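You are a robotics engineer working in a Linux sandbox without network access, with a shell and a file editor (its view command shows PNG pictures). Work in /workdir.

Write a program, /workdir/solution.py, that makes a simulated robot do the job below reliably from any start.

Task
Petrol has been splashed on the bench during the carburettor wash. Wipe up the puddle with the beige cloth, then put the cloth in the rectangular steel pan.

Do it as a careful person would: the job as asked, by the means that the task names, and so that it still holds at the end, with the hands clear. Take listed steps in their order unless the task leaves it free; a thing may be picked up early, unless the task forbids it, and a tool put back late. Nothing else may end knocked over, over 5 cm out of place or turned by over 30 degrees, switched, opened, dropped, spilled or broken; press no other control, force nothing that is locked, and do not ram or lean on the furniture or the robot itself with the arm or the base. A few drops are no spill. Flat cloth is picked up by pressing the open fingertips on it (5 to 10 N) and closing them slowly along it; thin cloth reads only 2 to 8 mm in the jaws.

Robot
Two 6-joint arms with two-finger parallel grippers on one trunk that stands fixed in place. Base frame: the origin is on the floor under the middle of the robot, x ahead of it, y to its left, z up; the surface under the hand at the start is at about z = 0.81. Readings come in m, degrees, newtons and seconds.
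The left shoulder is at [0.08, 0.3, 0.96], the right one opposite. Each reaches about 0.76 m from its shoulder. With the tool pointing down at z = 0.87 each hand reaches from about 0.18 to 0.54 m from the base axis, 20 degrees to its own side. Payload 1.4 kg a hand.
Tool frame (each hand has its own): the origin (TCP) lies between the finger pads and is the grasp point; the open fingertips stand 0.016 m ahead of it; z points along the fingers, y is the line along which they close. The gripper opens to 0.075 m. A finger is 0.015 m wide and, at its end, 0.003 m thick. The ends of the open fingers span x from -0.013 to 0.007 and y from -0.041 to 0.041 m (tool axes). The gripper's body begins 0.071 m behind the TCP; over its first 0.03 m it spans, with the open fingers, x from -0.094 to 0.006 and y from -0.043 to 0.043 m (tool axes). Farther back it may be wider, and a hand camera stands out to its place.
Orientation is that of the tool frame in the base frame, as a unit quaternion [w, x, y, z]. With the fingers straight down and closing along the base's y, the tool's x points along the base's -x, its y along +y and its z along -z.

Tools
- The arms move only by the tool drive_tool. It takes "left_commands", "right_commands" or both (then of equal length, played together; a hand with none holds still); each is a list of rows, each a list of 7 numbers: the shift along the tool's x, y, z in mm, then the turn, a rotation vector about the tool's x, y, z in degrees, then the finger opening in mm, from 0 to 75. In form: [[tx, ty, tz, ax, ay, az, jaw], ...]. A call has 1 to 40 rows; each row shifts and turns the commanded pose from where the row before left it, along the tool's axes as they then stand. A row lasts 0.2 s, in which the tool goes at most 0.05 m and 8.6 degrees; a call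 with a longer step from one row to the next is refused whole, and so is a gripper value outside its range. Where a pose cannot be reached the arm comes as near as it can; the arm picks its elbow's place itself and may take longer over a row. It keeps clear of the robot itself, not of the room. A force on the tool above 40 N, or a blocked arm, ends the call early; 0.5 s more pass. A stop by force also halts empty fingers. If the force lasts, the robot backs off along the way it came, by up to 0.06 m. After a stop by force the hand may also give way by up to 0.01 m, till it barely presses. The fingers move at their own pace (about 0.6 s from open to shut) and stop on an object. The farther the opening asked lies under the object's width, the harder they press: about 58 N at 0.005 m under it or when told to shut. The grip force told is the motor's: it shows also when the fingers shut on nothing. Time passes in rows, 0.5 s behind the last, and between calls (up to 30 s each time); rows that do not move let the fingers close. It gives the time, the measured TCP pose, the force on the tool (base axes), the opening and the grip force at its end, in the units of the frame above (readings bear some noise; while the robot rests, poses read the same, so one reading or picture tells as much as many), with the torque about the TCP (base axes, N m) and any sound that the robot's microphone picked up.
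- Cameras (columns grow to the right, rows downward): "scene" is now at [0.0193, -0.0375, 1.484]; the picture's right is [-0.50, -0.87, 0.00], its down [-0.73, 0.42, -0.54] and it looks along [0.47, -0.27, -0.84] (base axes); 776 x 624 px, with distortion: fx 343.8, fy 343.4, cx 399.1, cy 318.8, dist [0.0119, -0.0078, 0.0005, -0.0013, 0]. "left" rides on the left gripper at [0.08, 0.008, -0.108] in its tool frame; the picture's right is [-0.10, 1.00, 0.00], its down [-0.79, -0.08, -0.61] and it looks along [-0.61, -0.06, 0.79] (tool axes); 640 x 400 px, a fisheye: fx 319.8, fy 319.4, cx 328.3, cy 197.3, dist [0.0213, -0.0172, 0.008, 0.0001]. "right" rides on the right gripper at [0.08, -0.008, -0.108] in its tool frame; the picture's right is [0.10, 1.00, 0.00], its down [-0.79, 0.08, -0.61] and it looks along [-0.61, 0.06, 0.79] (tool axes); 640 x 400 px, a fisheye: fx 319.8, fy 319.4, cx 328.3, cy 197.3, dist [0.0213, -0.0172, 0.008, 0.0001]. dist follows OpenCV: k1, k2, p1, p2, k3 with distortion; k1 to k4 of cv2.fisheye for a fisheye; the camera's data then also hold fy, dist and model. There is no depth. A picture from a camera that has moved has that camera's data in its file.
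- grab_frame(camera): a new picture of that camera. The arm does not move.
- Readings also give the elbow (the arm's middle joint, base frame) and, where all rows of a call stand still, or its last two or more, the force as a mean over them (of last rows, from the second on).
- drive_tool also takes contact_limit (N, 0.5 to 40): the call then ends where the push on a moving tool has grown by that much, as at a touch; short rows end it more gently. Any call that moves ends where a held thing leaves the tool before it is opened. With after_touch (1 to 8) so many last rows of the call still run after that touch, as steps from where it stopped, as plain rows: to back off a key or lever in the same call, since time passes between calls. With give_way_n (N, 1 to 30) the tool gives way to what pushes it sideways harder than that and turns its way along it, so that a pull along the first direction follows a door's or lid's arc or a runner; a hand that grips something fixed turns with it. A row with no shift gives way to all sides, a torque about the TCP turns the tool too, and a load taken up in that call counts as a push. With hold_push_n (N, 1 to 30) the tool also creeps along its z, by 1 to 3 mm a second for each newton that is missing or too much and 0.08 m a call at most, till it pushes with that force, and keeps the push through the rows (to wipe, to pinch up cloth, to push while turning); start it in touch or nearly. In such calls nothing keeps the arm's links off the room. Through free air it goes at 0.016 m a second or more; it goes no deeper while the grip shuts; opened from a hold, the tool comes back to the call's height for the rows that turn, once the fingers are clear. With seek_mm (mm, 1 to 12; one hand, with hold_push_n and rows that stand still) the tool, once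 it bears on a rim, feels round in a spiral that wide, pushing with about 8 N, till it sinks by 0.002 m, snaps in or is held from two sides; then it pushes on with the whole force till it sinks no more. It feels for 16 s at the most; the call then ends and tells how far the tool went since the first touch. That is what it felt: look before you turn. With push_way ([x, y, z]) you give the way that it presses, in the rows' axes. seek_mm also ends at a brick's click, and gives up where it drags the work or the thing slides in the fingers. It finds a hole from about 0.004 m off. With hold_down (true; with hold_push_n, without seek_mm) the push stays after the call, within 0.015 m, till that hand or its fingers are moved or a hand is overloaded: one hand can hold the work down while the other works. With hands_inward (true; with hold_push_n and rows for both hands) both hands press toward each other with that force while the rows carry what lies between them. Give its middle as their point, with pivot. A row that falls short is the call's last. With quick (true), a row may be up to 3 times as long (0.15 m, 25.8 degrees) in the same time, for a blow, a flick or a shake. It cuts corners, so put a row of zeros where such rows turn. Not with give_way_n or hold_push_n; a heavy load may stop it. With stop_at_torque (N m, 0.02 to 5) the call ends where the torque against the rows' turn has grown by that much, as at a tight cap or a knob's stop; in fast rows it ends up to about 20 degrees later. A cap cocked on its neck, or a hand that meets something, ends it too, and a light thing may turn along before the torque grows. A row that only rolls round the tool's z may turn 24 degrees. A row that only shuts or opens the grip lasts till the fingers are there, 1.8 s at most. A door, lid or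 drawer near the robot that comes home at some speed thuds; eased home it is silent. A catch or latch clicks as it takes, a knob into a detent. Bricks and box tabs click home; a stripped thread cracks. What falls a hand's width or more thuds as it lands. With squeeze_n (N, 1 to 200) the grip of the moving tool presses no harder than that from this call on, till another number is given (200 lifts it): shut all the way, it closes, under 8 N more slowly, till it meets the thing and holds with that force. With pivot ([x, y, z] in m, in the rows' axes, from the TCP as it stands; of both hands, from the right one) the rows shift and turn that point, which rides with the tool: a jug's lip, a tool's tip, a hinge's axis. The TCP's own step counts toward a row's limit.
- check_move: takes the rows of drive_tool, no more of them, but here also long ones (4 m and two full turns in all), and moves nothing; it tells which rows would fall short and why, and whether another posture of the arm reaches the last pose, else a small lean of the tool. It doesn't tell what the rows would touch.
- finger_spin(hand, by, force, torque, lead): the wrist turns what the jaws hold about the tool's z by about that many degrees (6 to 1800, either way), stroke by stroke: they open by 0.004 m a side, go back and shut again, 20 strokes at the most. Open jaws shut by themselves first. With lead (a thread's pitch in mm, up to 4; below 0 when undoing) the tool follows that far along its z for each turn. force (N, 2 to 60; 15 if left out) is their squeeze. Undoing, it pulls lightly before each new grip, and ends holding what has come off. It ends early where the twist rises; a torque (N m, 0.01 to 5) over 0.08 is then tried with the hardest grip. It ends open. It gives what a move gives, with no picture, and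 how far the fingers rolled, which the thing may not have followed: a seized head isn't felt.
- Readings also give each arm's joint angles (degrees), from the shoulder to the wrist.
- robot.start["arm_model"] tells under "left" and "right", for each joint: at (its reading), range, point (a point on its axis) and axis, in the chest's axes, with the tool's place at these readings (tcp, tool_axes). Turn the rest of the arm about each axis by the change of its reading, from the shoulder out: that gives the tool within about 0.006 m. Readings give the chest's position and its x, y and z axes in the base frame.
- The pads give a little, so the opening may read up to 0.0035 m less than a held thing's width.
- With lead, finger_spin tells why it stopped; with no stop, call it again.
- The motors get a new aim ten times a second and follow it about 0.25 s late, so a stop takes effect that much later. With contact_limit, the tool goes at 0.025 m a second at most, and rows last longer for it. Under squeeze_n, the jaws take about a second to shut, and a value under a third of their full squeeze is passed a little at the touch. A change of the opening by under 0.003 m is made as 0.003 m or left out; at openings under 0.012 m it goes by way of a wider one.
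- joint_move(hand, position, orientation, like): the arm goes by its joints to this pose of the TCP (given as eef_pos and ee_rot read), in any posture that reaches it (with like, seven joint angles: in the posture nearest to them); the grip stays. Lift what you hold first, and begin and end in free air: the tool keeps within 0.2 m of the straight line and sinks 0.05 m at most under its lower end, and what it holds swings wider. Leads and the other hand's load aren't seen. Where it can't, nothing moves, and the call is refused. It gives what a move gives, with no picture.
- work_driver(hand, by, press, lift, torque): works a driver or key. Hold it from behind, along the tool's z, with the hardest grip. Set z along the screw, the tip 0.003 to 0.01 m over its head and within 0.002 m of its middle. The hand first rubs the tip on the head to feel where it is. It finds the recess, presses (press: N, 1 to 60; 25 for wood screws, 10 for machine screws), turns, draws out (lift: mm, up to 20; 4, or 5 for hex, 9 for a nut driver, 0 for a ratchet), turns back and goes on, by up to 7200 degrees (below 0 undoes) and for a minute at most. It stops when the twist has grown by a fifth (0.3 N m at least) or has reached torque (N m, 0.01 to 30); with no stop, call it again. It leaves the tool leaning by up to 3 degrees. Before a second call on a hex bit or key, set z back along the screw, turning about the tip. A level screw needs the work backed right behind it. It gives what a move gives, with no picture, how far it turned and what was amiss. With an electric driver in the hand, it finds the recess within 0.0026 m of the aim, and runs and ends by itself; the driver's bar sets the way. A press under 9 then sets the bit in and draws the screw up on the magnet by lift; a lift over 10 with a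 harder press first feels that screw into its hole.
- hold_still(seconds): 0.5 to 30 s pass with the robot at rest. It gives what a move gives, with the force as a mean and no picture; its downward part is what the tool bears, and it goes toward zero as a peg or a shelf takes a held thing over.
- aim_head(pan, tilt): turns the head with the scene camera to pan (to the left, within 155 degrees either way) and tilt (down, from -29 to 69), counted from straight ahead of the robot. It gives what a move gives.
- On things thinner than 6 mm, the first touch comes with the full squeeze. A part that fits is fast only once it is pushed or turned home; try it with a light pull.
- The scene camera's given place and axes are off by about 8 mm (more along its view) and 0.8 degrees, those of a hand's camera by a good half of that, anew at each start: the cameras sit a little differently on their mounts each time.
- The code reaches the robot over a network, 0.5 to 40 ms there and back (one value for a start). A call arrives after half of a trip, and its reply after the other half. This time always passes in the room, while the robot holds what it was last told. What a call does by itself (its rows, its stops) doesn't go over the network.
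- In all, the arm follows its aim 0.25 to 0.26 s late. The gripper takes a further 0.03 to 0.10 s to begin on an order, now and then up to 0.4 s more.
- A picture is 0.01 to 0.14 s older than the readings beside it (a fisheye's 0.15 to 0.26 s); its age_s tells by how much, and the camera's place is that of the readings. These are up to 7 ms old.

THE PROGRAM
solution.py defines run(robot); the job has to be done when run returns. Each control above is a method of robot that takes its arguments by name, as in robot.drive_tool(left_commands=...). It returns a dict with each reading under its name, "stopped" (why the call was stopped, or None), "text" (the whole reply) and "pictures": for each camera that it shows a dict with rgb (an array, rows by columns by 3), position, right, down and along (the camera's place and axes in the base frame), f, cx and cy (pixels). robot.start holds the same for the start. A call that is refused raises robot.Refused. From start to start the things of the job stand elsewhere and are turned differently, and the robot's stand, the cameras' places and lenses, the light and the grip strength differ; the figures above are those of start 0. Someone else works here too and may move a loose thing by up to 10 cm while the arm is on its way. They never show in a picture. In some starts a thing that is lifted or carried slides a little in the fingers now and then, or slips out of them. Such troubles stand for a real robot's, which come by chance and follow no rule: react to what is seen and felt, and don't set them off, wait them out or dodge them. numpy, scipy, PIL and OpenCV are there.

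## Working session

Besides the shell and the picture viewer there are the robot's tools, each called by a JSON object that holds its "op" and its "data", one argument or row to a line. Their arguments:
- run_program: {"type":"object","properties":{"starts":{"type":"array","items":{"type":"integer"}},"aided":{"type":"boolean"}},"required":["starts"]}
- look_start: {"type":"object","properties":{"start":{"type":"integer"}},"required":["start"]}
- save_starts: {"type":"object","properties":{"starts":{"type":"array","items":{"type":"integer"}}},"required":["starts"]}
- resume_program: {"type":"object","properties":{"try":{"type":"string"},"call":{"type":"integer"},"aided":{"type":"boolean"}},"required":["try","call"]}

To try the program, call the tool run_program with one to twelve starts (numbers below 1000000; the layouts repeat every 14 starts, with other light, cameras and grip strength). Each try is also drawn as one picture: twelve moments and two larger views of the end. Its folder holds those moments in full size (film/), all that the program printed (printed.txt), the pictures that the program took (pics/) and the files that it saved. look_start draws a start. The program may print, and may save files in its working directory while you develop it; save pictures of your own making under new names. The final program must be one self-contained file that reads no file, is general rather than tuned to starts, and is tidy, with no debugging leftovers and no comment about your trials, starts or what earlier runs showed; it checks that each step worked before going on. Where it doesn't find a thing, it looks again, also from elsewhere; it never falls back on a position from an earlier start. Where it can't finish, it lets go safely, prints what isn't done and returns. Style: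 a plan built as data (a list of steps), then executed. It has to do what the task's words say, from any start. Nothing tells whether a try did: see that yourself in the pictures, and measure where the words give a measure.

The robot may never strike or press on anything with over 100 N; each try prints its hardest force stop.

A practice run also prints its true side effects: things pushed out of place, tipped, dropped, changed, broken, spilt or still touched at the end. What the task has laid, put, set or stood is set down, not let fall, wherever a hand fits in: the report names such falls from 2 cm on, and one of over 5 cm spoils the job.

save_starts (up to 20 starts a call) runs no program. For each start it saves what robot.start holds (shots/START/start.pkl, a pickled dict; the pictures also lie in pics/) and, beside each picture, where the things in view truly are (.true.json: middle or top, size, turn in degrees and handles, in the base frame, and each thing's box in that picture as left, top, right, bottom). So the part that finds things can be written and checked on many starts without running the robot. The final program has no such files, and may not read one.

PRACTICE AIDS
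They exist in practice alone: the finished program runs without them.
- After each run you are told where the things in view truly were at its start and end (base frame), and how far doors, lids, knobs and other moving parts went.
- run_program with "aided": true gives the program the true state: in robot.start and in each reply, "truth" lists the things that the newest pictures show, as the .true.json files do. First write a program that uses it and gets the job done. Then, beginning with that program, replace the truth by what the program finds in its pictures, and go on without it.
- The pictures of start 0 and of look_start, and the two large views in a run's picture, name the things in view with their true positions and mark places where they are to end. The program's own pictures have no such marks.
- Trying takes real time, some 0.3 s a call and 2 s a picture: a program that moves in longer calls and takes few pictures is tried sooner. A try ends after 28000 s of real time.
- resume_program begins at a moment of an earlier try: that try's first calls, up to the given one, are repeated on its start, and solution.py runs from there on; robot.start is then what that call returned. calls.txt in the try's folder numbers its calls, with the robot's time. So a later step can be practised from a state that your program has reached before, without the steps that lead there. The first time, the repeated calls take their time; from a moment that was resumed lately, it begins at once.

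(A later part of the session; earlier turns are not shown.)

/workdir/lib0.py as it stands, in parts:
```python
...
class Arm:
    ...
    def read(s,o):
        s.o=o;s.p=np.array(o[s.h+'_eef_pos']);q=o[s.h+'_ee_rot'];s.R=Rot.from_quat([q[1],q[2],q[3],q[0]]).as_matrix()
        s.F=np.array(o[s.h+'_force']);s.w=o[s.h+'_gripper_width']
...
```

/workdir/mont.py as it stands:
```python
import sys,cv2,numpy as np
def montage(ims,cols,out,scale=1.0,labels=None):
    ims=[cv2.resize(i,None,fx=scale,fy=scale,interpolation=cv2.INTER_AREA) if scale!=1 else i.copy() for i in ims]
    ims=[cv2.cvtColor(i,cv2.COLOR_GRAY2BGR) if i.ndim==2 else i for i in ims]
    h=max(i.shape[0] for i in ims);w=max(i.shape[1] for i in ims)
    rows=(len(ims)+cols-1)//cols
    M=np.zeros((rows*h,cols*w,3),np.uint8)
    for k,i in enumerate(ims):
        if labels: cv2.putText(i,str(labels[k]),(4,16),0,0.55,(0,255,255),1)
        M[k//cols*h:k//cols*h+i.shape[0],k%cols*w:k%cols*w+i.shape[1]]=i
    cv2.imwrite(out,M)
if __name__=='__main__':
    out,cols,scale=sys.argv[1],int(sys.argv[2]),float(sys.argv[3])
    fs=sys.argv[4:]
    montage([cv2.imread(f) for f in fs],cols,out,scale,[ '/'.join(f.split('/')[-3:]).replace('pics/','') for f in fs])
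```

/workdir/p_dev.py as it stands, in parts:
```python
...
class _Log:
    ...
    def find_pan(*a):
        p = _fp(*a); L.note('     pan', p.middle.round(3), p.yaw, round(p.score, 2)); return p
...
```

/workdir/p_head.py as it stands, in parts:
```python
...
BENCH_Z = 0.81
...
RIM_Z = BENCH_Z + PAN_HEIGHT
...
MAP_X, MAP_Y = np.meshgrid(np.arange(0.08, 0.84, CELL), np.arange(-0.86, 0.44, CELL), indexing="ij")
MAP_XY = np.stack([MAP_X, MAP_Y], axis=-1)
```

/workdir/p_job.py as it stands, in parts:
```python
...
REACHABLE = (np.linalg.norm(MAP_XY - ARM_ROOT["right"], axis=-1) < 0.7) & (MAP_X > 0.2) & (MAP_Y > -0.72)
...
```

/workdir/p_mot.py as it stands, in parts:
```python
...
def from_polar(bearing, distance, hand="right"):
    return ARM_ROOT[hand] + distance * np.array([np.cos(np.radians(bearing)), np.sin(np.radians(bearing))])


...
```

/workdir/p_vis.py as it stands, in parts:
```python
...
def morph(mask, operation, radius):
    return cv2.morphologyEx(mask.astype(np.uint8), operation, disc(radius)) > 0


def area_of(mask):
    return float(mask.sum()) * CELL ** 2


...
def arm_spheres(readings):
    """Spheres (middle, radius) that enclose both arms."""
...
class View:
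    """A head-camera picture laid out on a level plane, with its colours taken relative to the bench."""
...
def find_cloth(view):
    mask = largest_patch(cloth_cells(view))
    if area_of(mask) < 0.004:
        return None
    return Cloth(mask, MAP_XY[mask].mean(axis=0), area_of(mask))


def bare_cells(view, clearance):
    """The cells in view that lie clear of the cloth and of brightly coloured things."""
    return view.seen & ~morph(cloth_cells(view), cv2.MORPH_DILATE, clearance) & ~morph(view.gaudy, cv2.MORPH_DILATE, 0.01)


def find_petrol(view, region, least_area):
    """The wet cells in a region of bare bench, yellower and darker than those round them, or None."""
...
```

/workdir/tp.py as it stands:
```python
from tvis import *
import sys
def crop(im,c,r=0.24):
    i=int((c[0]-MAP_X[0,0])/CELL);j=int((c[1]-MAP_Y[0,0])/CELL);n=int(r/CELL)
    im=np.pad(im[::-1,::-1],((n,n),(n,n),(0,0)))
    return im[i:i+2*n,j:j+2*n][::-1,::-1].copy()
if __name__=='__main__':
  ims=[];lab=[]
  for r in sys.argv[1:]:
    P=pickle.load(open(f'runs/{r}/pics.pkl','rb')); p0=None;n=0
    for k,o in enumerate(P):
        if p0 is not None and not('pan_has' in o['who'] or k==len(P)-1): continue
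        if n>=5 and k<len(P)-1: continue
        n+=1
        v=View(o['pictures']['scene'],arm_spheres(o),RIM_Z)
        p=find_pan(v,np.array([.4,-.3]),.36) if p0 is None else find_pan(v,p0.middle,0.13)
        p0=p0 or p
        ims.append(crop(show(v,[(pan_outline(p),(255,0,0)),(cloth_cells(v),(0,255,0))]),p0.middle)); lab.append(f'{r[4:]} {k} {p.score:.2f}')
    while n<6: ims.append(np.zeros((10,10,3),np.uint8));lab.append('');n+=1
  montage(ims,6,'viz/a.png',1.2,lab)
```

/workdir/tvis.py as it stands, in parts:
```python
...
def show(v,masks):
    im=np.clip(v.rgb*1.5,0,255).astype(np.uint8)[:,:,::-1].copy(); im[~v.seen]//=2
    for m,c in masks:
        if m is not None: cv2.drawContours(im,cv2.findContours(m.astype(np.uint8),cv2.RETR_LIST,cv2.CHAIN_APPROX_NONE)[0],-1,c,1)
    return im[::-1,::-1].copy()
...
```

```bash
cd /workdir && cat tw.py && python3 tw.py 012 && for s in 42 43 44 45 46 47 48 49; do echo "== $s"; cat runs/012_start$s/printed.txt; grep -c "out of reach" runs/012_start$s/log.txt; grep -E "JOINT_MOVE|refused|touch_down" runs/012_start$s/log.txt | cut -c1-190; done
```

```text
from tvis import *
from tp import crop
import sys
ims=[];lab=[]
R=[r for p in sys.argv[1:] for r in sorted(glob.glob(f'runs/{p}*')) if glob.glob(r+'/pics.pkl')]
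for r in R:
    P=pickle.load(open(r+'/pics.pkl','rb'))
    v0=View(P[0]['pictures']['scene'],arm_spheres(P[0]),BENCH_Z); w=find_petrol(v0,(MAP_X>0.2)&(MAP_Y>-0.3),0.001); c=MAP_XY[w].mean(0)
    v1=View(P[-1]['pictures']['scene'],arm_spheres(P[-1]),BENCH_Z)
    v2=View(P[-1]['pictures']['scene'],arm_spheres(P[-1]),RIM_Z); p=find_pan(View(P[0]['pictures']['scene'],arm_spheres(P[0]),RIM_Z),np.array([.35,-.5]),.15)
    f=lambda v,m: (show(v,m)*0.8).astype(np.uint8)
    ims+=[crop(f(v0,[(w,(0,0,255))]),c,.18),crop(f(v1,[]),c,.18),crop(f(v2,[(pan_outline(p),(255,0,0))]),p.middle,.18)]; lab+=[r[5:],'end','pan']
montage(ims,6,'viz/a.png',1.4,lab)
== 42
Done: the puddle is wiped up and the cloth lies in the pan.
0
12 dp=[3, 1, 21] da=[0, -1, 0] t=20.2 touch_down<press_down<pick_up_cloth r n=9 {'contact_limit': 5.0} p=[0.435, -0.1734, 0.8313] F=[-1.5, -0.2, 0.9] w=0.075 q=[18.6, 42.1, 0.0, 80.9, 55.9, 
16 dp=[0, 0, 0] da=[0, 0, 0] t=33.4 JOINT_MOVE p=[0.4311, -0.1736, 0.8827] F=[3.0, 0.7, -0.4] w=0.0063 q=[18.7, 39.2, 0.0, 74.0, 66.7, 89.8, 0.1]  (6s)
21 dp=[9, 3, 50] da=[-3, 0, 1] t=44.6 touch_down<press_down<wipe r n=11 {'contact_limit': 5.0} p=[0.395, -0.0835, 0.8597] F=[1.1, -0.1, -0.1] w=0.0058 q=[25.4, 15.6, 0.0, 120.4, 20.3, 87.2, 
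25 dp=[0, -1, -1] da=[0, 0, 0] t=56.9 JOINT_MOVE p=[0.4649, 0.1271, 0.8833] F=[-2.2, -2.5, 1.1] w=0.0058 q=[42.1, 46.4, 0.0, 70.5, 29.9, 89.5, 88.0]  (6s)
33 dp=[4, -2, 16] da=[-1, -2, 0] t=71.7 touch_down<set_cloth_down<put_cloth_in_pan r n=16 {'contact_limit': 8.0} p=[0.3711, -0.5247, 0.8567] F=[-0.8, 0.4, 5.9] w=0.006 q=[-38.7, 28.5, 0.0, 9
36 dp=[0, 1, -1] da=[0, 0, 0] t=76.0 JOINT_MOVE p=[0.3659, -0.5191, 0.9244] F=[-0.5, -0.1, 0.2] w=0.045 q=[-38.6, 26.4, 0.0, 83.9, 62.9, 89.1, 22.5]  (1s)
== 43
Done: the puddle is wiped up and the cloth lies in the pan.
0
12 dp=[1, 0, 21] da=[0, 0, 0] t=20.0 touch_down<press_down<pick_up_cloth r n=9 {'contact_limit': 5.0} p=[0.4329, -0.1639, 0.8315] F=[5.3, 2.2, 0.1] w=0.0749 q=[20.0, 43.2, 0.0, 79.3, 57.3, 9
16 dp=[0, 0, 0] da=[0, 0, 0] t=33.1 JOINT_MOVE p=[0.43, -0.1639, 0.8858] F=[-0.7, -0.8, -0.8] w=0.007 q=[20.1, 41.0, 0.0, 70.5, 69.6, 89.8, -0.1]  (6s)
21 dp=[12, 6, 37] da=[-3, 0, 1] t=45.4 touch_down<press_down<wipe r n=11 {'contact_limit': 5.0} p=[0.4004, -0.0747, 0.8474] F=[1.3, 0.4, 0.4] w=0.0044 q=[26.1, 18.6, 0.0, 120.0, 17.2, 87.0, 
25 dp=[1, -1, -2] da=[0, 0, 0] t=57.4 JOINT_MOVE p=[0.4569, 0.1272, 0.8733] F=[2.3, 1.4, 1.0] w=0.0044 q=[42.6, 45.3, 0.0, 75.1, 26.0, 89.3, 88.9]  (9s)
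34 dp=[7, -2, 14] da=[-1, -2, 0] t=72.9 touch_down<set_cloth_down<put_cloth_in_pan r n=16 {'contact_limit': 8.0} p=[0.3669, -0.5123, 0.8552] F=[-0.2, -0.9, 5.5] w=0.0044 q=[-37.0, 27.1, 0.0,
37 dp=[0, 0, 0] da=[0, 0, 0] t=77.0 JOINT_MOVE p=[0.3581, -0.5089, 0.9251] F=[-1.0, 1.6, -0.6] w=0.0442 q=[-37.1, 23.7, 0.0, 87.6, 61.7, 89.7, 16.1]  (2s)
== 44
Done: the puddle is wiped up and the cloth lies in the pan.
0
12 dp=[1, 2, 22] da=[0, -1, 0] t=20.5 touch_down<press_down<pick_up_cloth r n=9 {'contact_limit': 5.0} p=[0.4568, -0.1202, 0.8323] F=[0.1, 0.7, 0.7] w=0.075 q=[24.4, 52.0, 0.0, 63.0, 64.0, 9
16 dp=[0, -1, -1] da=[0, 0, 0] t=29.0 JOINT_MOVE p=[0.4563, -0.1215, 0.883] F=[-3.7, -0.8, -0.2] w=0.0045 q=[24.3, 45.0, 0.0, 63.5, 66.7, 90.1, 0.0]  (6s)
21 dp=[10, 4, 43] da=[-3, 0, 2] t=40.9 touch_down<press_down<wipe r n=11 {'contact_limit': 5.0} p=[0.4183, -0.0285, 0.8531] F=[1.4, 0.2, 0.4] w=0.0042 q=[30.0, 20.9, 0.0, 122.6, 0.2, 85.9, 8
25 dp=[0, -1, -1] da=[0, 0, 0] t=52.8 JOINT_MOVE p=[0.4843, 0.1796, 0.8646] F=[1.4, 0.3, -0.2] w=0.0042 q=[44.3, 52.4, 0.0, 72.9, 7.7, 89.2, 89.5]  (11s)
34 dp=[5, 1, 16] da=[-1, -2, 0] t=69.4 touch_down<set_cloth_down<put_cloth_in_pan r n=16 {'contact_limit': 8.0} p=[0.4061, -0.4596, 0.8566] F=[-0.5, -0.2, 5.4] w=0.0042 q=[-26.0, 28.9, 0.0, 
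37 dp=[0, 0, 0] da=[0, 0, 0] t=77.6 JOINT_MOVE p=[0.3981, -0.459, 0.9253] F=[2.7, -1.3, 1.6] w=0.0454 q=[-26.0, 26.3, 0.0, 83.7, 63.0, 89.9, 6.8]  (1s)
== 45
Done: the puddle is wiped up and the cloth lies in the pan.
0
12 dp=[1, 1, 21] da=[0, -1, 0] t=19.8 touch_down<press_down<pick_up_cloth r n=9 {'contact_limit': 5.0} p=[0.4408, -0.1794, 0.8312] F=[1.1, 0.1, 0.0] w=0.075 q=[17.6, 43.5, 0.0, 78.7, 57.2, 9
16 dp=[1, -1, 0] da=[0, 0, 0] t=31.6 JOINT_MOVE p=[0.4383, -0.1801, 0.8869] F=[4.8, 1.2, 0.9] w=0.0073 q=[17.6, 41.5, 0.0, 69.5, 70.1, 89.9, 0.0]  (7s)
21 dp=[12, 4, 43] da=[-3, 0, 1] t=43.1 touch_down<press_down<wipe r n=11 {'contact_limit': 5.0} p=[0.4061, -0.0905, 0.8534] F=[-0.5, -0.1, 1.2] w=0.0045 q=[23.7, 17.8, 0.0, 119.1, 20.0, 87.0
25 dp=[0, -1, -1] da=[0, 0, 0] t=55.2 JOINT_MOVE p=[0.4616, 0.118, 0.8829] F=[0.9, 0.6, 1.7] w=0.0045 q=[41.6, 44.5, 0.0, 73.8, 29.0, 89.5, 88.5]  (10s)
33 dp=[5, -4, 19] da=[2, -1, 1] t=71.8 touch_down<set_cloth_down<put_cloth_in_pan r n=16 {'contact_limit': 8.0} p=[0.3867, -0.5381, 0.8596] F=[-0.6, -0.1, 7.1] w=0.0045 q=[-32.4, 32.3, 0.0, 
36 dp=[0, 0, 0] da=[0, 0, 0] t=75.3 JOINT_MOVE p=[0.3804, -0.5351, 0.9244] F=[0.8, -0.6, 0.2] w=0.0445 q=[-32.6, 30.3, 0.0, 78.2, 64.3, 91.2, -30.3]  (3s)
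== 46
Done: the puddle is wiped up and the cloth lies in the pan.
0
12 dp=[3, 1, 21] da=[0, -1, 0] t=20.0 touch_down<press_down<pick_up_cloth r n=9 {'contact_limit': 5.0} p=[0.4551, -0.1752, 0.8314] F=[-0.4, -0.5, 0.5] w=0.075 q=[17.5, 46.6, 0.0, 73.1, 59.4,
16 dp=[-1, 1, -1] da=[0, 0, 0] t=32.1 JOINT_MOVE p=[0.4546, -0.1749, 0.8854] F=[3.0, 1.2, 0.1] w=0.0069 q=[17.4, 42.7, 0.0, 67.1, 68.3, 89.6, -0.4]  (6s)
21 dp=[7, 1, 54] da=[-2, 0, 0] t=43.0 touch_down<press_down<wipe r n=11 {'contact_limit': 5.0} p=[0.4133, -0.0884, 0.8639] F=[-0.1, -0.5, 1.0] w=0.0061 q=[23.5, 16.1, 0.0, 120.2, 16.8, 86.6,
25 dp=[1, -1, -1] da=[0, 0, 0] t=55.0 JOINT_MOVE p=[0.486, 0.1287, 0.8829] F=[0.2, -0.2, 0.4] w=0.0061 q=[40.7, 47.5, 0.0, 71.1, 24.1, 88.9, 87.9]  (10s)
33 dp=[6, -5, 14] da=[-2, -1, 0] t=70.0 touch_down<set_cloth_down<put_cloth_in_pan r n=16 {'contact_limit': 8.0} p=[0.305, -0.532, 0.8547] F=[-2.1, 1.9, 6.2] w=0.0061 q=[-50.0, 17.4, 0.0, 11
36 dp=[0, 0, 0] da=[0, 0, 0] t=74.0 JOINT_MOVE p=[0.2993, -0.5244, 0.9248] F=[-0.3, 0.5, -0.5] w=0.0449 q=[-49.8, 12.6, 0.0, 103.0, 57.4, 88.7, 50.4]  (6s)
== 47
Done: the puddle is wiped up and the cloth lies in the pan.
0
12 dp=[2, 0, 22] da=[0, -1, 0] t=20.4 touch_down<press_down<pick_up_cloth r n=9 {'contact_limit': 5.0} p=[0.4599, -0.1777, 0.8324] F=[1.9, 1.0, 0.5] w=0.0749 q=[17.0, 47.8, 0.0, 70.7, 60.8, 
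16 dp=[0, 0, -1] da=[0, 0, 0] t=33.3 JOINT_MOVE p=[0.4578, -0.1785, 0.8855] F=[-1.4, -0.6, 0.4] w=0.0066 q=[16.9, 43.0, 0.0, 66.6, 68.2, 89.8, -0.1]  (6s)
21 dp=[15, 6, 40] da=[-5, 0, 0] t=45.4 touch_down<press_down<wipe r n=11 {'contact_limit': 5.0} p=[0.4229, -0.0811, 0.8496] F=[-0.8, 0.0, 0.1] w=0.0059 q=[23.8, 19.1, 0.0, 121.3, 10.3, 86.4,
25 dp=[0, -1, -1] da=[0, 0, 0] t=57.6 JOINT_MOVE p=[0.4803, 0.1296, 0.8696] F=[-0.4, -1.3, -0.1] w=0.0042 q=[41.3, 47.0, 0.0, 75.5, 19.4, 89.7, 88.7]  (9s)
34 dp=[6, -7, 10] da=[2, -2, 1] t=75.6 touch_down<set_cloth_down<put_cloth_in_pan r n=16 {'contact_limit': 8.0} p=[0.3321, -0.4905, 0.851] F=[0.9, -0.5, 5.5] w=0.0042 q=[-30.5, 18.2, 0.0, 11
37 dp=[0, 0, 0] da=[0, 0, 0] t=79.3 JOINT_MOVE p=[0.324, -0.4849, 0.9258] F=[-1.2, 0.9, -0.9] w=0.0455 q=[-30.5, 13.7, 0.0, 101.1, 58.3, 91.0, -30.2]  (1s)
== 48
Done: the puddle is wiped up and the cloth lies in the pan.
0
12 dp=[-2, 0, 20] da=[0, 0, 0] t=20.1 touch_down<press_down<pick_up_cloth r n=9 {'contact_limit': 5.0} p=[0.4545, -0.17, 0.8301] F=[-4.9, -0.3, 1.1] w=0.0749 q=[18.3, 48.1, 0.0, 70.9, 61.1, 
16 dp=[1, 0, -1] da=[0, 0, 0] t=33.4 JOINT_MOVE p=[0.4544, -0.1701, 0.884] F=[3.8, 1.1, 0.5] w=0.0058 q=[18.3, 44.2, 0.0, 65.1, 69.7, 90.2, -0.1]  (7s)
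21 dp=[15, 7, 48] da=[-4, 0, 0] t=44.9 touch_down<press_down<wipe r n=11 {'contact_limit': 5.0} p=[0.4226, -0.0738, 0.8585] F=[0.8, 0.2, 0.5] w=0.0058 q=[24.5, 17.9, 0.0, 121.4, 9.9, 86.0, 8
25 dp=[0, -2, -2] da=[0, 0, 0] t=57.0 JOINT_MOVE p=[0.4833, 0.1392, 0.8762] F=[-1.8, -0.4, -1.2] w=0.0058 q=[41.7, 47.8, 0.0, 73.4, 19.1, 89.4, 87.8]  (9s)
34 dp=[2, -4, 12] da=[0, -1, 0] t=73.8 touch_down<set_cloth_down<put_cloth_in_pan r n=16 {'contact_limit': 8.0} p=[0.3385, -0.5374, 0.853] F=[-1.1, -0.5, 4.5] w=0.0058 q=[-40.1, 26.5, 0.0, 1
37 dp=[0, 0, 0] da=[0, 0, 0] t=77.3 JOINT_MOVE p=[0.3347, -0.5333, 0.9245] F=[0.0, 0.3, 0.2] w=0.0446 q=[-40.0, 23.5, 0.0, 88.0, 61.6, 90.1, -2.7]  (1s)
== 49
Done: the puddle is wiped up and the cloth lies in the pan.
0
12 dp=[-1, 0, 22] da=[0, 0, 0] t=20.0 touch_down<press_down<pick_up_cloth r n=9 {'contact_limit': 5.0} p=[0.4535, -0.1882, 0.8322] F=[-6.4, -1.9, -0.1] w=0.0751 q=[15.9, 46.2, 0.0, 73.7, 60.
16 dp=[0, 0, 0] da=[0, 0, 0] t=33.1 JOINT_MOVE p=[0.4552, -0.1875, 0.8881] F=[-1.8, -1.1, -0.5] w=0.0071 q=[15.9, 42.1, 0.0, 67.6, 68.6, 89.9, -0.1]  (7s)
21 dp=[16, 7, 37] da=[-4, 0, 1] t=45.4 touch_down<press_down<wipe r n=11 {'contact_limit': 5.0} p=[0.4225, -0.086, 0.8469] F=[0.2, 0.4, 0.1] w=0.0044 q=[23.1, 19.4, 0.0, 121.2, 11.4, 86.3, 8
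25 dp=[1, -1, -2] da=[0, 0, 0] t=57.5 JOINT_MOVE p=[0.4846, 0.1204, 0.8732] F=[5.2, 3.9, 1.3] w=0.0044 q=[40.2, 46.0, 0.0, 76.6, 19.4, 89.1, 89.1]  (7s)
34 dp=[9, -11, 23] da=[4, -2, 0] t=75.8 touch_down<set_cloth_down<put_cloth_in_pan r n=16 {'contact_limit': 8.0} p=[0.3727, -0.5315, 0.8645] F=[-0.1, 0.5, 2.4] w=0.0044 q=[-31.5, 26.0, 0.0, 
37 dp=[0, 0, 0] da=[0, 0, 0] t=79.4 JOINT_MOVE p=[0.3657, -0.5253, 0.9427] F=[0.0, -1.3, 0.9] w=0.0445 q=[-31.4, 22.1, 0.0, 86.3, 61.6, 92.0, -38.6]  (4s)
```

View /workdir/viz/a.png

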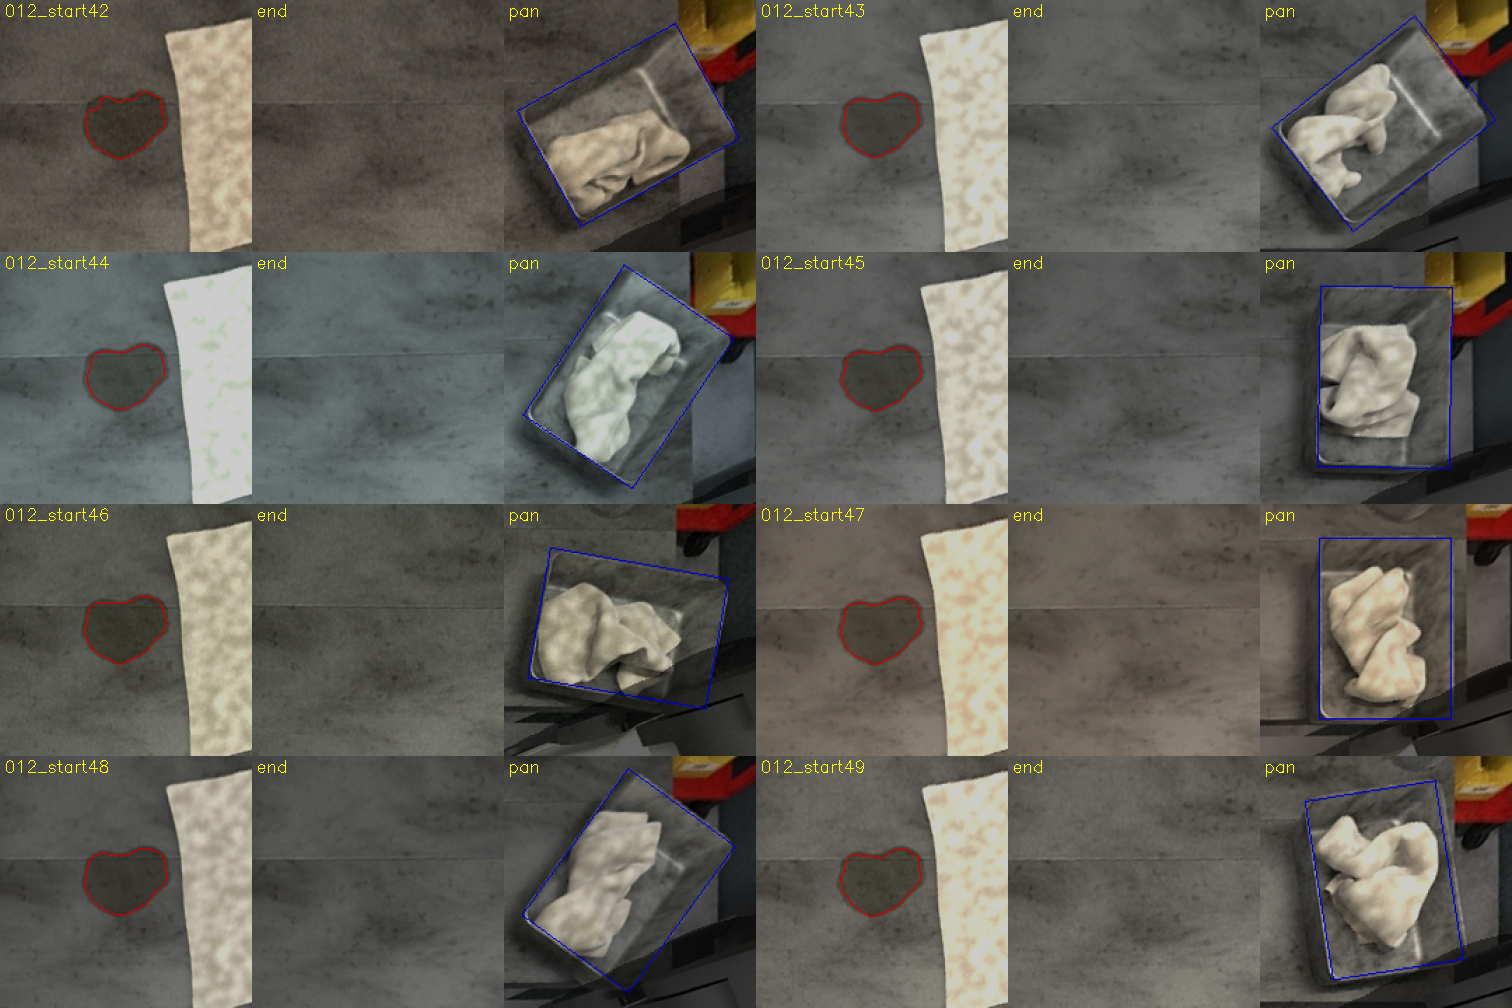

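{"op": "save_starts", "data": {
  "starts": [200,201,202,203,204,206,207,208,209,210,211,212,213,214,215,216,217,218,220,221]
}}

```text
shots/200: start.pkl, pics/000_scene.true.json, pics/000_right.true.json, pics/000_left.true.json
shots/201: start.pkl, pics/000_scene.true.json, pics/000_right.true.json, pics/000_left.true.json
shots/202: start.pkl, pics/000_scene.true.json, pics/000_right.true.json, pics/000_left.true.json
shots/203: start.pkl, pics/000_scene.true.json, pics/000_right.true.json, pics/000_left.true.json
shots/204: start.pkl, pics/000_scene.true.json, pics/000_right.true.json, pics/000_left.true.json
shots/206: start.pkl, pics/000_scene.true.json, pics/000_right.true.json, pics/000_left.true.json
shots/207: start.pkl, pics/000_scene.true.json, pics/000_right.true.json, pics/000_left.true.json
shots/208: start.pkl, pics/000_scene.true.json, pics/000_right.true.json, pics/000_left.true.json
shots/209: start.pkl, pics/000_scene.true.json, pics/000_right.true.json, pics/000_left.true.json
shots/210: start.pkl, pics/000_scene.true.json, pics/000_right.true.json, pics/000_left.true.json
shots/211: start.pkl, pics/000_scene.true.json, pics/000_right.true.json, pics/000_left.true.json
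shots/212: start.pkl, pics/000_scene.true.json, pics/000_right.true.json, pics/000_left.true.json
shots/213: start.pkl, pics/000_scene.true.json, pics/000_right.true.json, pics/000_left.true.json
shots/214: start.pkl, pics/000_scene.true.json, pics/000_right.true.json, pics/000_left.true.json
shots/215: start.pkl, pics/000_scene.true.json, pics/000_right.true.json, pics/000_left.true.json
shots/216: start.pkl, pics/000_scene.true.json, pics/000_right.true.json, pics/000_left.true.json
shots/217: start.pkl, pics/000_scene.true.json, pics/000_right.true.json, pics/000_left.true.json
shots/218: start.pkl, pics/000_scene.true.json, pics/000_right.true.json, pics/000_left.true.json
shots/220: start.pkl, pics/000_scene.true.json, pics/000_right.true.json, pics/000_left.true.json
shots/221: start.pkl, pics/000_scene.true.json, pics/000_right.true.json, pics/000_left.true.json
```

{"op": "save_starts", "data": {
  "starts": [222,223,224,225,226,227,228,229,230,231,232,234,235,236,237,238,239,240,241,242]
}}

```text
shots/222: start.pkl, pics/000_scene.true.json, pics/000_right.true.json, pics/000_left.true.json
shots/223: start.pkl, pics/000_scene.true.json, pics/000_right.true.json, pics/000_left.true.json
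shots/224: start.pkl, pics/000_scene.true.json, pics/000_right.true.json, pics/000_left.true.json
shots/225: start.pkl, pics/000_scene.true.json, pics/000_right.true.json, pics/000_left.true.json
shots/226: start.pkl, pics/000_scene.true.json, pics/000_right.true.json, pics/000_left.true.json
shots/227: start.pkl, pics/000_scene.true.json, pics/000_right.true.json, pics/000_left.true.json
shots/228: start.pkl, pics/000_scene.true.json, pics/000_right.true.json, pics/000_left.true.json
shots/229: start.pkl, pics/000_scene.true.json, pics/000_right.true.json, pics/000_left.true.json
shots/230: start.pkl, pics/000_scene.true.json, pics/000_right.true.json, pics/000_left.true.json
shots/231: start.pkl, pics/000_scene.true.json, pics/000_right.true.json, pics/000_left.true.json
shots/232: start.pkl, pics/000_scene.true.json, pics/000_right.true.json, pics/000_left.true.json
shots/234: start.pkl, pics/000_scene.true.json, pics/000_right.true.json, pics/000_left.true.json
shots/235: start.pkl, pics/000_scene.true.json, pics/000_right.true.json, pics/000_left.true.json
shots/236: start.pkl, pics/000_scene.true.json, pics/000_right.true.json, pics/000_left.true.json
shots/237: start.pkl, pics/000_scene.true.json, pics/000_right.true.json, pics/000_left.true.json
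shots/238: start.pkl, pics/000_scene.true.json, pics/000_right.true.json, pics/000_left.true.json
shots/239: start.pkl, pics/000_scene.true.json, pics/000_right.true.json, pics/000_left.true.json
shots/240: start.pkl, pics/000_scene.true.json, pics/000_right.true.json, pics/000_left.true.json
shots/241: start.pkl, pics/000_scene.true.json, pics/000_right.true.json, pics/000_left.true.json
shots/242: start.pkl, pics/000_scene.true.json, pics/000_right.true.json, pics/000_left.true.json
```

```bash
cd /workdir && ls; cat tvis.py; cat tall.py
```

```text
build.sh
e1.py
e2.py
e3.py
e4.py
feat.py
geo.py
kin.py
lib0.py
mont.py
p_dev.py
p_exp.py
p_head.py
p_job.py
p_job_old.py
p_mot.py
p_mot_old.py
p_vis.py
p_vis_old.py
pics
runs
shots
solution.py
start0
t2.py
t39.py
tall.py
tc.py
tcol.py
tcol2.py
tdiff.py
tlike.py
tout.py
tp.py
tpart.py
tpk.py
tvis.py
tw.py
viz
import pickle,time,glob,sys
exec(open('p_head.py').read()+open('p_vis.py').read())
from mont import montage
from geo import loadpic
def tr(o,n): return [t for t in o['truth'] if n in t['name']][0]
def show(v,masks):
    im=np.clip(v.rgb*1.5,0,255).astype(np.uint8)[:,:,::-1].copy(); im[~v.seen]//=2
    for m,c in masks:
        if m is not None: cv2.drawContours(im,cv2.findContours(m.astype(np.uint8),cv2.RETR_LIST,cv2.CHAIN_APPROX_NONE)[0],-1,c,1)
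    return im[::-1,::-1].copy()
if __name__=='__main__':
  ims=[]
  for f in sorted(glob.glob('runs/006_*/data.pkl')):
    D=pickle.load(open(f,'rb')); T=tr(D['start'],'pan'); C=tr(D['start'],'cloth')
    print(f[5:16],end=' ')
    for key in ['look','pan']:
        o=D[key]; sp=arm_spheres(o)
        t=time.time()
        v=View(o['pictures']['scene'],sp,RIM_Z); p=find_pan(v,np.array([0.4,-0.3]),0.36); v2=View(o['pictures']['scene'],sp,RIM_Z); v2.seen&=~pan_outline(p,0.012); p2=find_pan(v2,np.array([0.4,-0.3]),0.36)
        print(key,'pan err',((p.middle-T['centre'][:2])*1000).round(),'yaw',(p.yaw-T['yaw']+90)%180-90,'s %.2f/%.2f'%(p.score,p2.score),'%.1fs'%(time.time()-t),end=' | ')
        if key=='look':
            vb=View(o['pictures']['scene'],sp,BENCH_Z); c=find_cloth(vb); w=find_petrol(vb,~pan_outline(p,0.05),0.0005)
            print('cloth',((c.middle-C['centre'][:2])*1000).round(),'%.4f'%c.area,'puddle',MAP_XY[w].mean(0).round(3),'%.4f'%area_of(w),end=' | ')
    print()
    o=D['cloth']; vc=View(o['pictures']['scene'],arm_spheres(o),BENCH_Z)
    if len(ims)<12: ims+=[show(vb,[(c.mask,(0,255,0)),(w,(0,0,255))]),show(vc,[(cloth_cells(vc),(0,255,0))]),show(v,[(pan_outline(p),(255,0,0))])]
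  montage(ims,3,'viz/a.png',0.9)
from tvis import *
import sys, multiprocessing as mp
def one(r):
    cv2.setNumThreads(1)
    if '006' in r:
        D=pickle.load(open(r+'/data.pkl','rb')); P=[{**D['look'],'who':'first'},{**D['pan'],'who':'hover(empty)'}]
    else: P=pickle.load(open(r+'/pics.pkl','rb'))
    P=P if len(P)<10 else P[:8]
    out=r[5:]+': '; p0=None
    for k,o in enumerate(P):
        if k in(1,2) and '006' not in r: continue
        v=View(o['pictures']['scene'],arm_spheres(o),RIM_Z); t=time.time()
        p=find_pan(v,np.array([.4,-.3]),.36) if p0 is None else find_pan(v,p0.middle,.13)
        if p0 is None:
            p0=p; t=time.time()-t; v.seen&=~pan_outline(p,0.012); f=find_pan(v,np.array([.4,-.3]),.36)
            out+=f'{p.middle.round(3)} {p.yaw} {p.score:.2f} false {f.score:.2f} {t:.1f}s'
        else:
            e=np.linalg.norm(p.middle-p0.middle)*1000; y=(p.yaw-p0.yaw+90)%180-90
            out+=f" | {o['who'].replace('search<','')[:7]} {p.score:.2f}"+(f' BAD({e:.0f},{y:.0f})' if e>10 or abs(y)>5 else '')
    return out
if __name__=='__main__':
    R=[r for p in sys.argv[1:] for r in sorted(glob.glob(f'runs/{p}*')) if glob.glob(r+'/*.pkl')]
    for o in mp.Pool(4).imap(one,R): print(o)
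```

```bash
cd /workdir && python3 -c "
import json;print(json.dumps(json.load(open('shots/200/pics/000_scene.true.json')))[:900])"; cat > tshots.py <<'E'
from tvis import *
import json, multiprocessing as mp
exec(open('p_mot.py').read()); exec(open('p_job.py').read())
def one(n):
    cv2.setNumThreads(1)
    o=pickle.load(open(f'shots/{n}/start.pkl','rb')); T=json.load(open(f'shots/{n}/pics/000_scene.true.json'))
    T=T if isinstance(T,list) else T.get('things',T)
    sp=arm_spheres(o); cam=o['pictures']['scene']
    vb=View(cam,sp,BENCH_Z); c=find_cloth(vb)
    w=find_petrol(vb,REACHABLE&bare_cells(vb,0.01)&(MAP_Y>-0.33),0.001)
    p=find_pan(View(cam,sp,RIM_Z),from_polar(0,0.34),0.36)
    P=[t for t in T if 'pan' in t['name']][0]
    pc=np.array(P.get('centre',P.get('middle'))[:2]); 
    cm=c.mask if c is not None else np.zeros_like(vb.seen)
    core=morph(cm,cv2.MORPH_ERODE,0.02)
    r,g,b=cv2.split(cv2.GaussianBlur(vb.rgb,(0,0),2)+4); yel=np.log((r+g)/2/b); red=np.log(r/g); bench=vb.seen&(np.abs(MAP_X-.45)<.15)&(np.abs(MAP_Y-.2)<.05)
    s=f"{n} L{n%14:2d} cloth {None if c is None else (c.middle.round(3).tolist(), round(c.area,4))} rgb {vb.rgb[core].mean(0).round()} bench {vb.rgb[bench].mean(0).round()} yel {np.median(yel[core])-np.median(yel[bench]):.3f} red {np.median(red[core])-np.median(red[bench]):.3f} | wet {None if w is None else (MAP_XY[w].mean(0).round(3).tolist(), round(area_of(w)*1e4))} | pan err {((p.middle-pc)*1000).round()} {p.score:.2f}"
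    return s, show(vb,[(cm,(0,255,0)),(w,(0,0,255))])[60:330,100:520]
if __name__=='__main__':
    N=[int(d.split('/')[-1]) for d in sorted(glob.glob('shots/2??'))]
    R=mp.Pool(4).map(one,N)
    for s,_ in R: print(s)
    montage([r[1] for r in R],6,'viz/a.png',0.6,[str(n) for n in N])
E
python3 tshots.py
```

```text
{"time_s": 0.0, "things": [{"name": "microfibre cloth", "centre": [0.441, -0.171, 0.813], "corners": [[0.617, -0.31, 0.817], [0.575, 0.01, 0.813], [0.254, -0.026, 0.816], [0.296, -0.347, 0.813]], "top_z": 0.817, "own_corners": [[0.254, -0.026, 0.816], [0.296, -0.347, 0.813], [0.617, -0.31, 0.817], [0.575, 0.01, 0.813]], "lies_open": 1.0, "box": [218, 269, 418, 449]}, {"name": "steel drain pan", "centre": [0.293, -0.527, 0.84], "size": [0.26, 0.19, 0.06], "yaw": 80.0, "tilt": 0, "foot_top_z": [0.81, 0.87], "box": [412, 249, 544, 346]}, {"name": "vice screw bar", "centre": [0.367, 0.385, 0.856], "handles": [[0.365, 0.385, 0.856]], "moves": "turns", "axis": [-1.0, 0.0, 0.0], "pivot": [0.383, 0.385, 0.856], "now": 0.0, "shut_open": [0.0, 200.0], "box": [54, 523, 78, 546]}, {"name": "vice jaw", "centre": [0.442, 0.385, 0.88], "moves": "slides", "axis": [-1.0, 0.0, 0.0], "now": 0.0, "shut_open
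200 L 4 cloth ([0.442, -0.149], 0.0955) rgb [184. 173. 156.] bench [83. 81. 78.] yel 0.091 red 0.038 | wet ([0.452, 0.077], 85) | pan err [ -5. 281.] 0.47
201 L 5 cloth ([0.432, -0.146], 0.094) rgb [184. 173. 152.] bench [85. 83. 79.] yel 0.090 red 0.036 | wet ([0.449, 0.077], 81) | pan err [-33. 240.] 0.54
202 L 6 cloth ([0.451, -0.153], 0.0952) rgb [163. 155. 141.] bench [74. 73. 71.] yel 0.093 red 0.039 | wet ([0.457, 0.071], 81) | pan err [-163.  -64.] 0.47
203 L 7 cloth ([0.435, -0.165], 0.0958) rgb [156. 154. 137.] bench [68. 70. 67.] yel 0.093 red 0.039 | wet ([0.443, 0.059], 78) | pan err [-181.  -62.] 0.50
204 L 8 cloth ([0.457, -0.118], 0.1042) rgb [186. 166. 139.] bench [85. 78. 70.] yel 0.081 red 0.029 | wet ([0.458, 0.119], 81) | pan err [-44. 268.] 0.53
206 L10 cloth ([0.434, -0.152], 0.0914) rgb [173. 163. 137.] bench [76. 75. 67.] yel 0.086 red 0.036 | wet ([0.444, 0.068], 76) | pan err [-40. 267.] 0.51
207 L11 cloth ([0.438, -0.147], 0.0962) rgb [153. 154. 145.] bench [67. 70. 72.] yel 0.097 red 0.041 | wet ([0.446, 0.079], 84) | pan err [-85. 233.] 0.46
208 L12 cloth ([0.45, -0.145], 0.1004) rgb [153. 145. 129.] bench [68. 67. 65.] yel 0.097 red 0.039 | wet ([0.463, 0.084], 88) | pan err [-213.   -6.] 0.47
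209 L13 cloth ([0.437, -0.154], 0.0955) rgb [165. 156. 131.] bench [74. 72. 65.] yel 0.090 red 0.035 | wet ([0.444, 0.07], 82) | pan err [-41. 261.] 0.48
210 L 0 cloth ([0.439, -0.158], 0.0972) rgb [141. 136. 116.] bench [62. 63. 57.] yel 0.094 red 0.039 | wet ([0.452, 0.068], 80) | pan err [-67. 581.] 0.48
211 L 1 cloth ([0.441, -0.16], 0.0952) rgb [155. 151. 137.] bench [68. 69. 67.] yel 0.094 red 0.039 | wet ([0.448, 0.065], 79) | pan err [-170.  -41.] 0.46
212 L 2 cloth ([0.447, -0.117], 0.1094) rgb [155. 145. 128.] bench [72. 69. 66.] yel 0.091 red 0.034 | wet ([0.453, 0.128], 86) | pan err [-99. 250.] 0.48
213 L 3 cloth ([0.438, -0.165], 0.0949) rgb [147. 139. 123.] bench [62. 61. 59.] yel 0.094 red 0.036 | wet ([0.449, 0.06], 82) | pan err [-212.  -11.] 0.47
214 L 4 cloth ([0.432, -0.143], 0.0983) rgb [163. 153. 130.] bench [73. 70. 64.] yel 0.092 red 0.036 | wet ([0.443, 0.086], 84) | pan err [-15. 265.] 0.50
215 L 5 cloth ([0.446, -0.158], 0.0963) rgb [157. 156. 140.] bench [69. 71. 69.] yel 0.095 red 0.039 | wet ([0.456, 0.067], 82) | pan err [-21. 222.] 0.53
216 L 6 cloth ([0.455, -0.158], 0.0961) rgb [154. 155. 150.] bench [68. 71. 75.] yel 0.099 red 0.042 | wet ([0.467, 0.068], 83) | pan err [  3. 600.] 0.48
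217 L 7 cloth ([0.434, -0.155], 0.0954) rgb [155. 139. 121.] bench [67. 61. 57.] yel 0.088 red 0.031 | wet ([0.447, 0.07], 86) | pan err [-187.  -40.] 0.48
218 L 8 cloth ([0.423, -0.109], 0.1048) rgb [164. 164. 158.] bench [74. 77. 80.] yel 0.097 red 0.040 | wet ([0.427, 0.13], 79) | pan err [-74. 274.] 0.55
220 L10 cloth ([0.446, -0.165], 0.0922) rgb [153. 147. 129.] bench [65. 64. 61.] yel 0.090 red 0.036 | wet ([0.459, 0.056], 80) | pan err [-26. 243.] 0.51
221 L11 cloth ([0.452, -0.158], 0.0969) rgb [174. 161. 137.] bench [78. 74. 68.] yel 0.088 red 0.034 | wet ([0.46, 0.069], 85) | pan err [-44. 560.] 0.46
222 L12 cloth ([0.435, -0.146], 0.0967) rgb [178. 164. 142.] bench [80. 76. 71.] yel 0.088 red 0.034 | wet ([0.452, 0.081], 86) | pan err [-183.  -16.] 0.46
223 L13 cloth ([0.432, -0.16], 0.0984) rgb [157. 152. 142.] bench [70. 70. 71.] yel 0.096 red 0.039 | wet ([0.447, 0.068], 84) | pan err [-17. 575.] 0.49
224 L 0 cloth ([0.445, -0.156], 0.0965) rgb [167. 155. 130.] bench [73. 70. 63.] yel 0.087 red 0.035 | wet ([0.452, 0.07], 83) | pan err [-207.  -29.] 0.47
225 L 1 cloth ([0.444, -0.159], 0.0926) rgb [174. 169. 149.] bench [78. 79. 75.] yel 0.086 red 0.035 | wet ([0.456, 0.063], 78) | pan err [-170.  -25.] 0.47
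226 L 2 cloth ([0.462, -0.107], 0.1077) rgb [176. 163. 138.] bench [77. 74. 67.] yel 0.089 red 0.035 | wet ([0.466, 0.134], 85) | pan err [-83. 262.] 0.47
227 L 3 cloth ([0.427, -0.157], 0.0958) rgb [215. 198. 168.] bench [96. 91. 82.] yel 0.088 red 0.034 | wet ([0.442, 0.07], 85) | pan err [-184.  -27.] 0.48
228 L 4 cloth ([0.437, -0.159], 0.0982) rgb [235. 236. 214.] bench [108. 113. 109.] yel 0.089 red 0.043 | wet ([0.447, 0.072], 85) | pan err [ -9. 249.] 0.47
229 L 5 cloth ([0.435, -0.148], 0.0942) rgb [166. 156. 138.] bench [73. 71. 68.] yel 0.092 red 0.037 | wet ([0.448, 0.076], 83) | pan err [-31. 224.] 0.53
230 L 6 cloth ([0.445, -0.15], 0.1001) rgb [161. 155. 137.] bench [73. 73. 69.] yel 0.094 red 0.038 | wet ([0.461, 0.08], 88) | pan err [-129.  -24.] 0.47
231 L 7 cloth ([0.436, -0.156], 0.0934) rgb [170. 160. 137.] bench [75. 74. 68.] yel 0.089 red 0.036 | wet ([0.443, 0.066], 81) | pan err [-47. 566.] 0.49
232 L 8 cloth ([0.455, -0.117], 0.1061) rgb [116. 109.  93.] bench [51. 49. 45.] yel 0.082 red 0.033 | wet ([0.458, 0.123], 84) | pan err [-46. 268.] 0.53
234 L10 cloth ([0.451, -0.163], 0.0947) rgb [161. 160. 144.] bench [73. 76. 74.] yel 0.094 red 0.039 | wet ([0.459, 0.06], 82) | pan err [-142.  -75.] 0.51
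235 L11 cloth ([0.438, -0.161], 0.0958) rgb [166. 144. 122.] bench [73. 66. 60.] yel 0.094 red 0.032 | wet ([0.449, 0.063], 82) | pan err [-57. 463.] 0.46
236 L12 cloth ([0.45, -0.136], 0.0967) rgb [148. 139. 120.] bench [66. 64. 59.] yel 0.093 red 0.035 | wet ([0.462, 0.09], 87) | pan err [-57. 514.] 0.47
237 L13 cloth ([0.439, -0.16], 0.0951) rgb [203. 186. 167.] bench [93. 88. 85.] yel 0.090 red 0.034 | wet ([0.451, 0.065], 82) | pan err [-41. 263.] 0.49
238 L 0 cloth ([0.421, -0.148], 0.0948) rgb [132. 124. 108.] bench [58. 56. 53.] yel 0.091 red 0.036 | wet ([0.433, 0.077], 82) | pan err [-165.  575.] 0.48
239 L 1 cloth ([0.441, -0.158], 0.091) rgb [171. 158. 138.] bench [74. 71. 67.] yel 0.092 red 0.036 | wet ([0.45, 0.061], 78) | pan err [-202.  -53.] 0.46
240 L 2 cloth ([0.437, -0.121], 0.1056) rgb [164. 159. 139.] bench [72. 72. 68.] yel 0.093 red 0.037 | wet ([0.441, 0.118], 81) | pan err [-103.  248.] 0.46
241 L 3 cloth ([0.42, -0.138], 0.093) rgb [144. 142. 130.] bench [63. 65. 64.] yel 0.096 red 0.040 | wet ([0.43, 0.086], 77) | pan err [-78. 513.] 0.46
242 L 4 cloth ([0.44, -0.152], 0.0953) rgb [156. 144. 123.] bench [68. 65. 59.] yel 0.088 red 0.034 | wet ([0.447, 0.073], 82) | pan err [ 17. 597.] 0.50
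```

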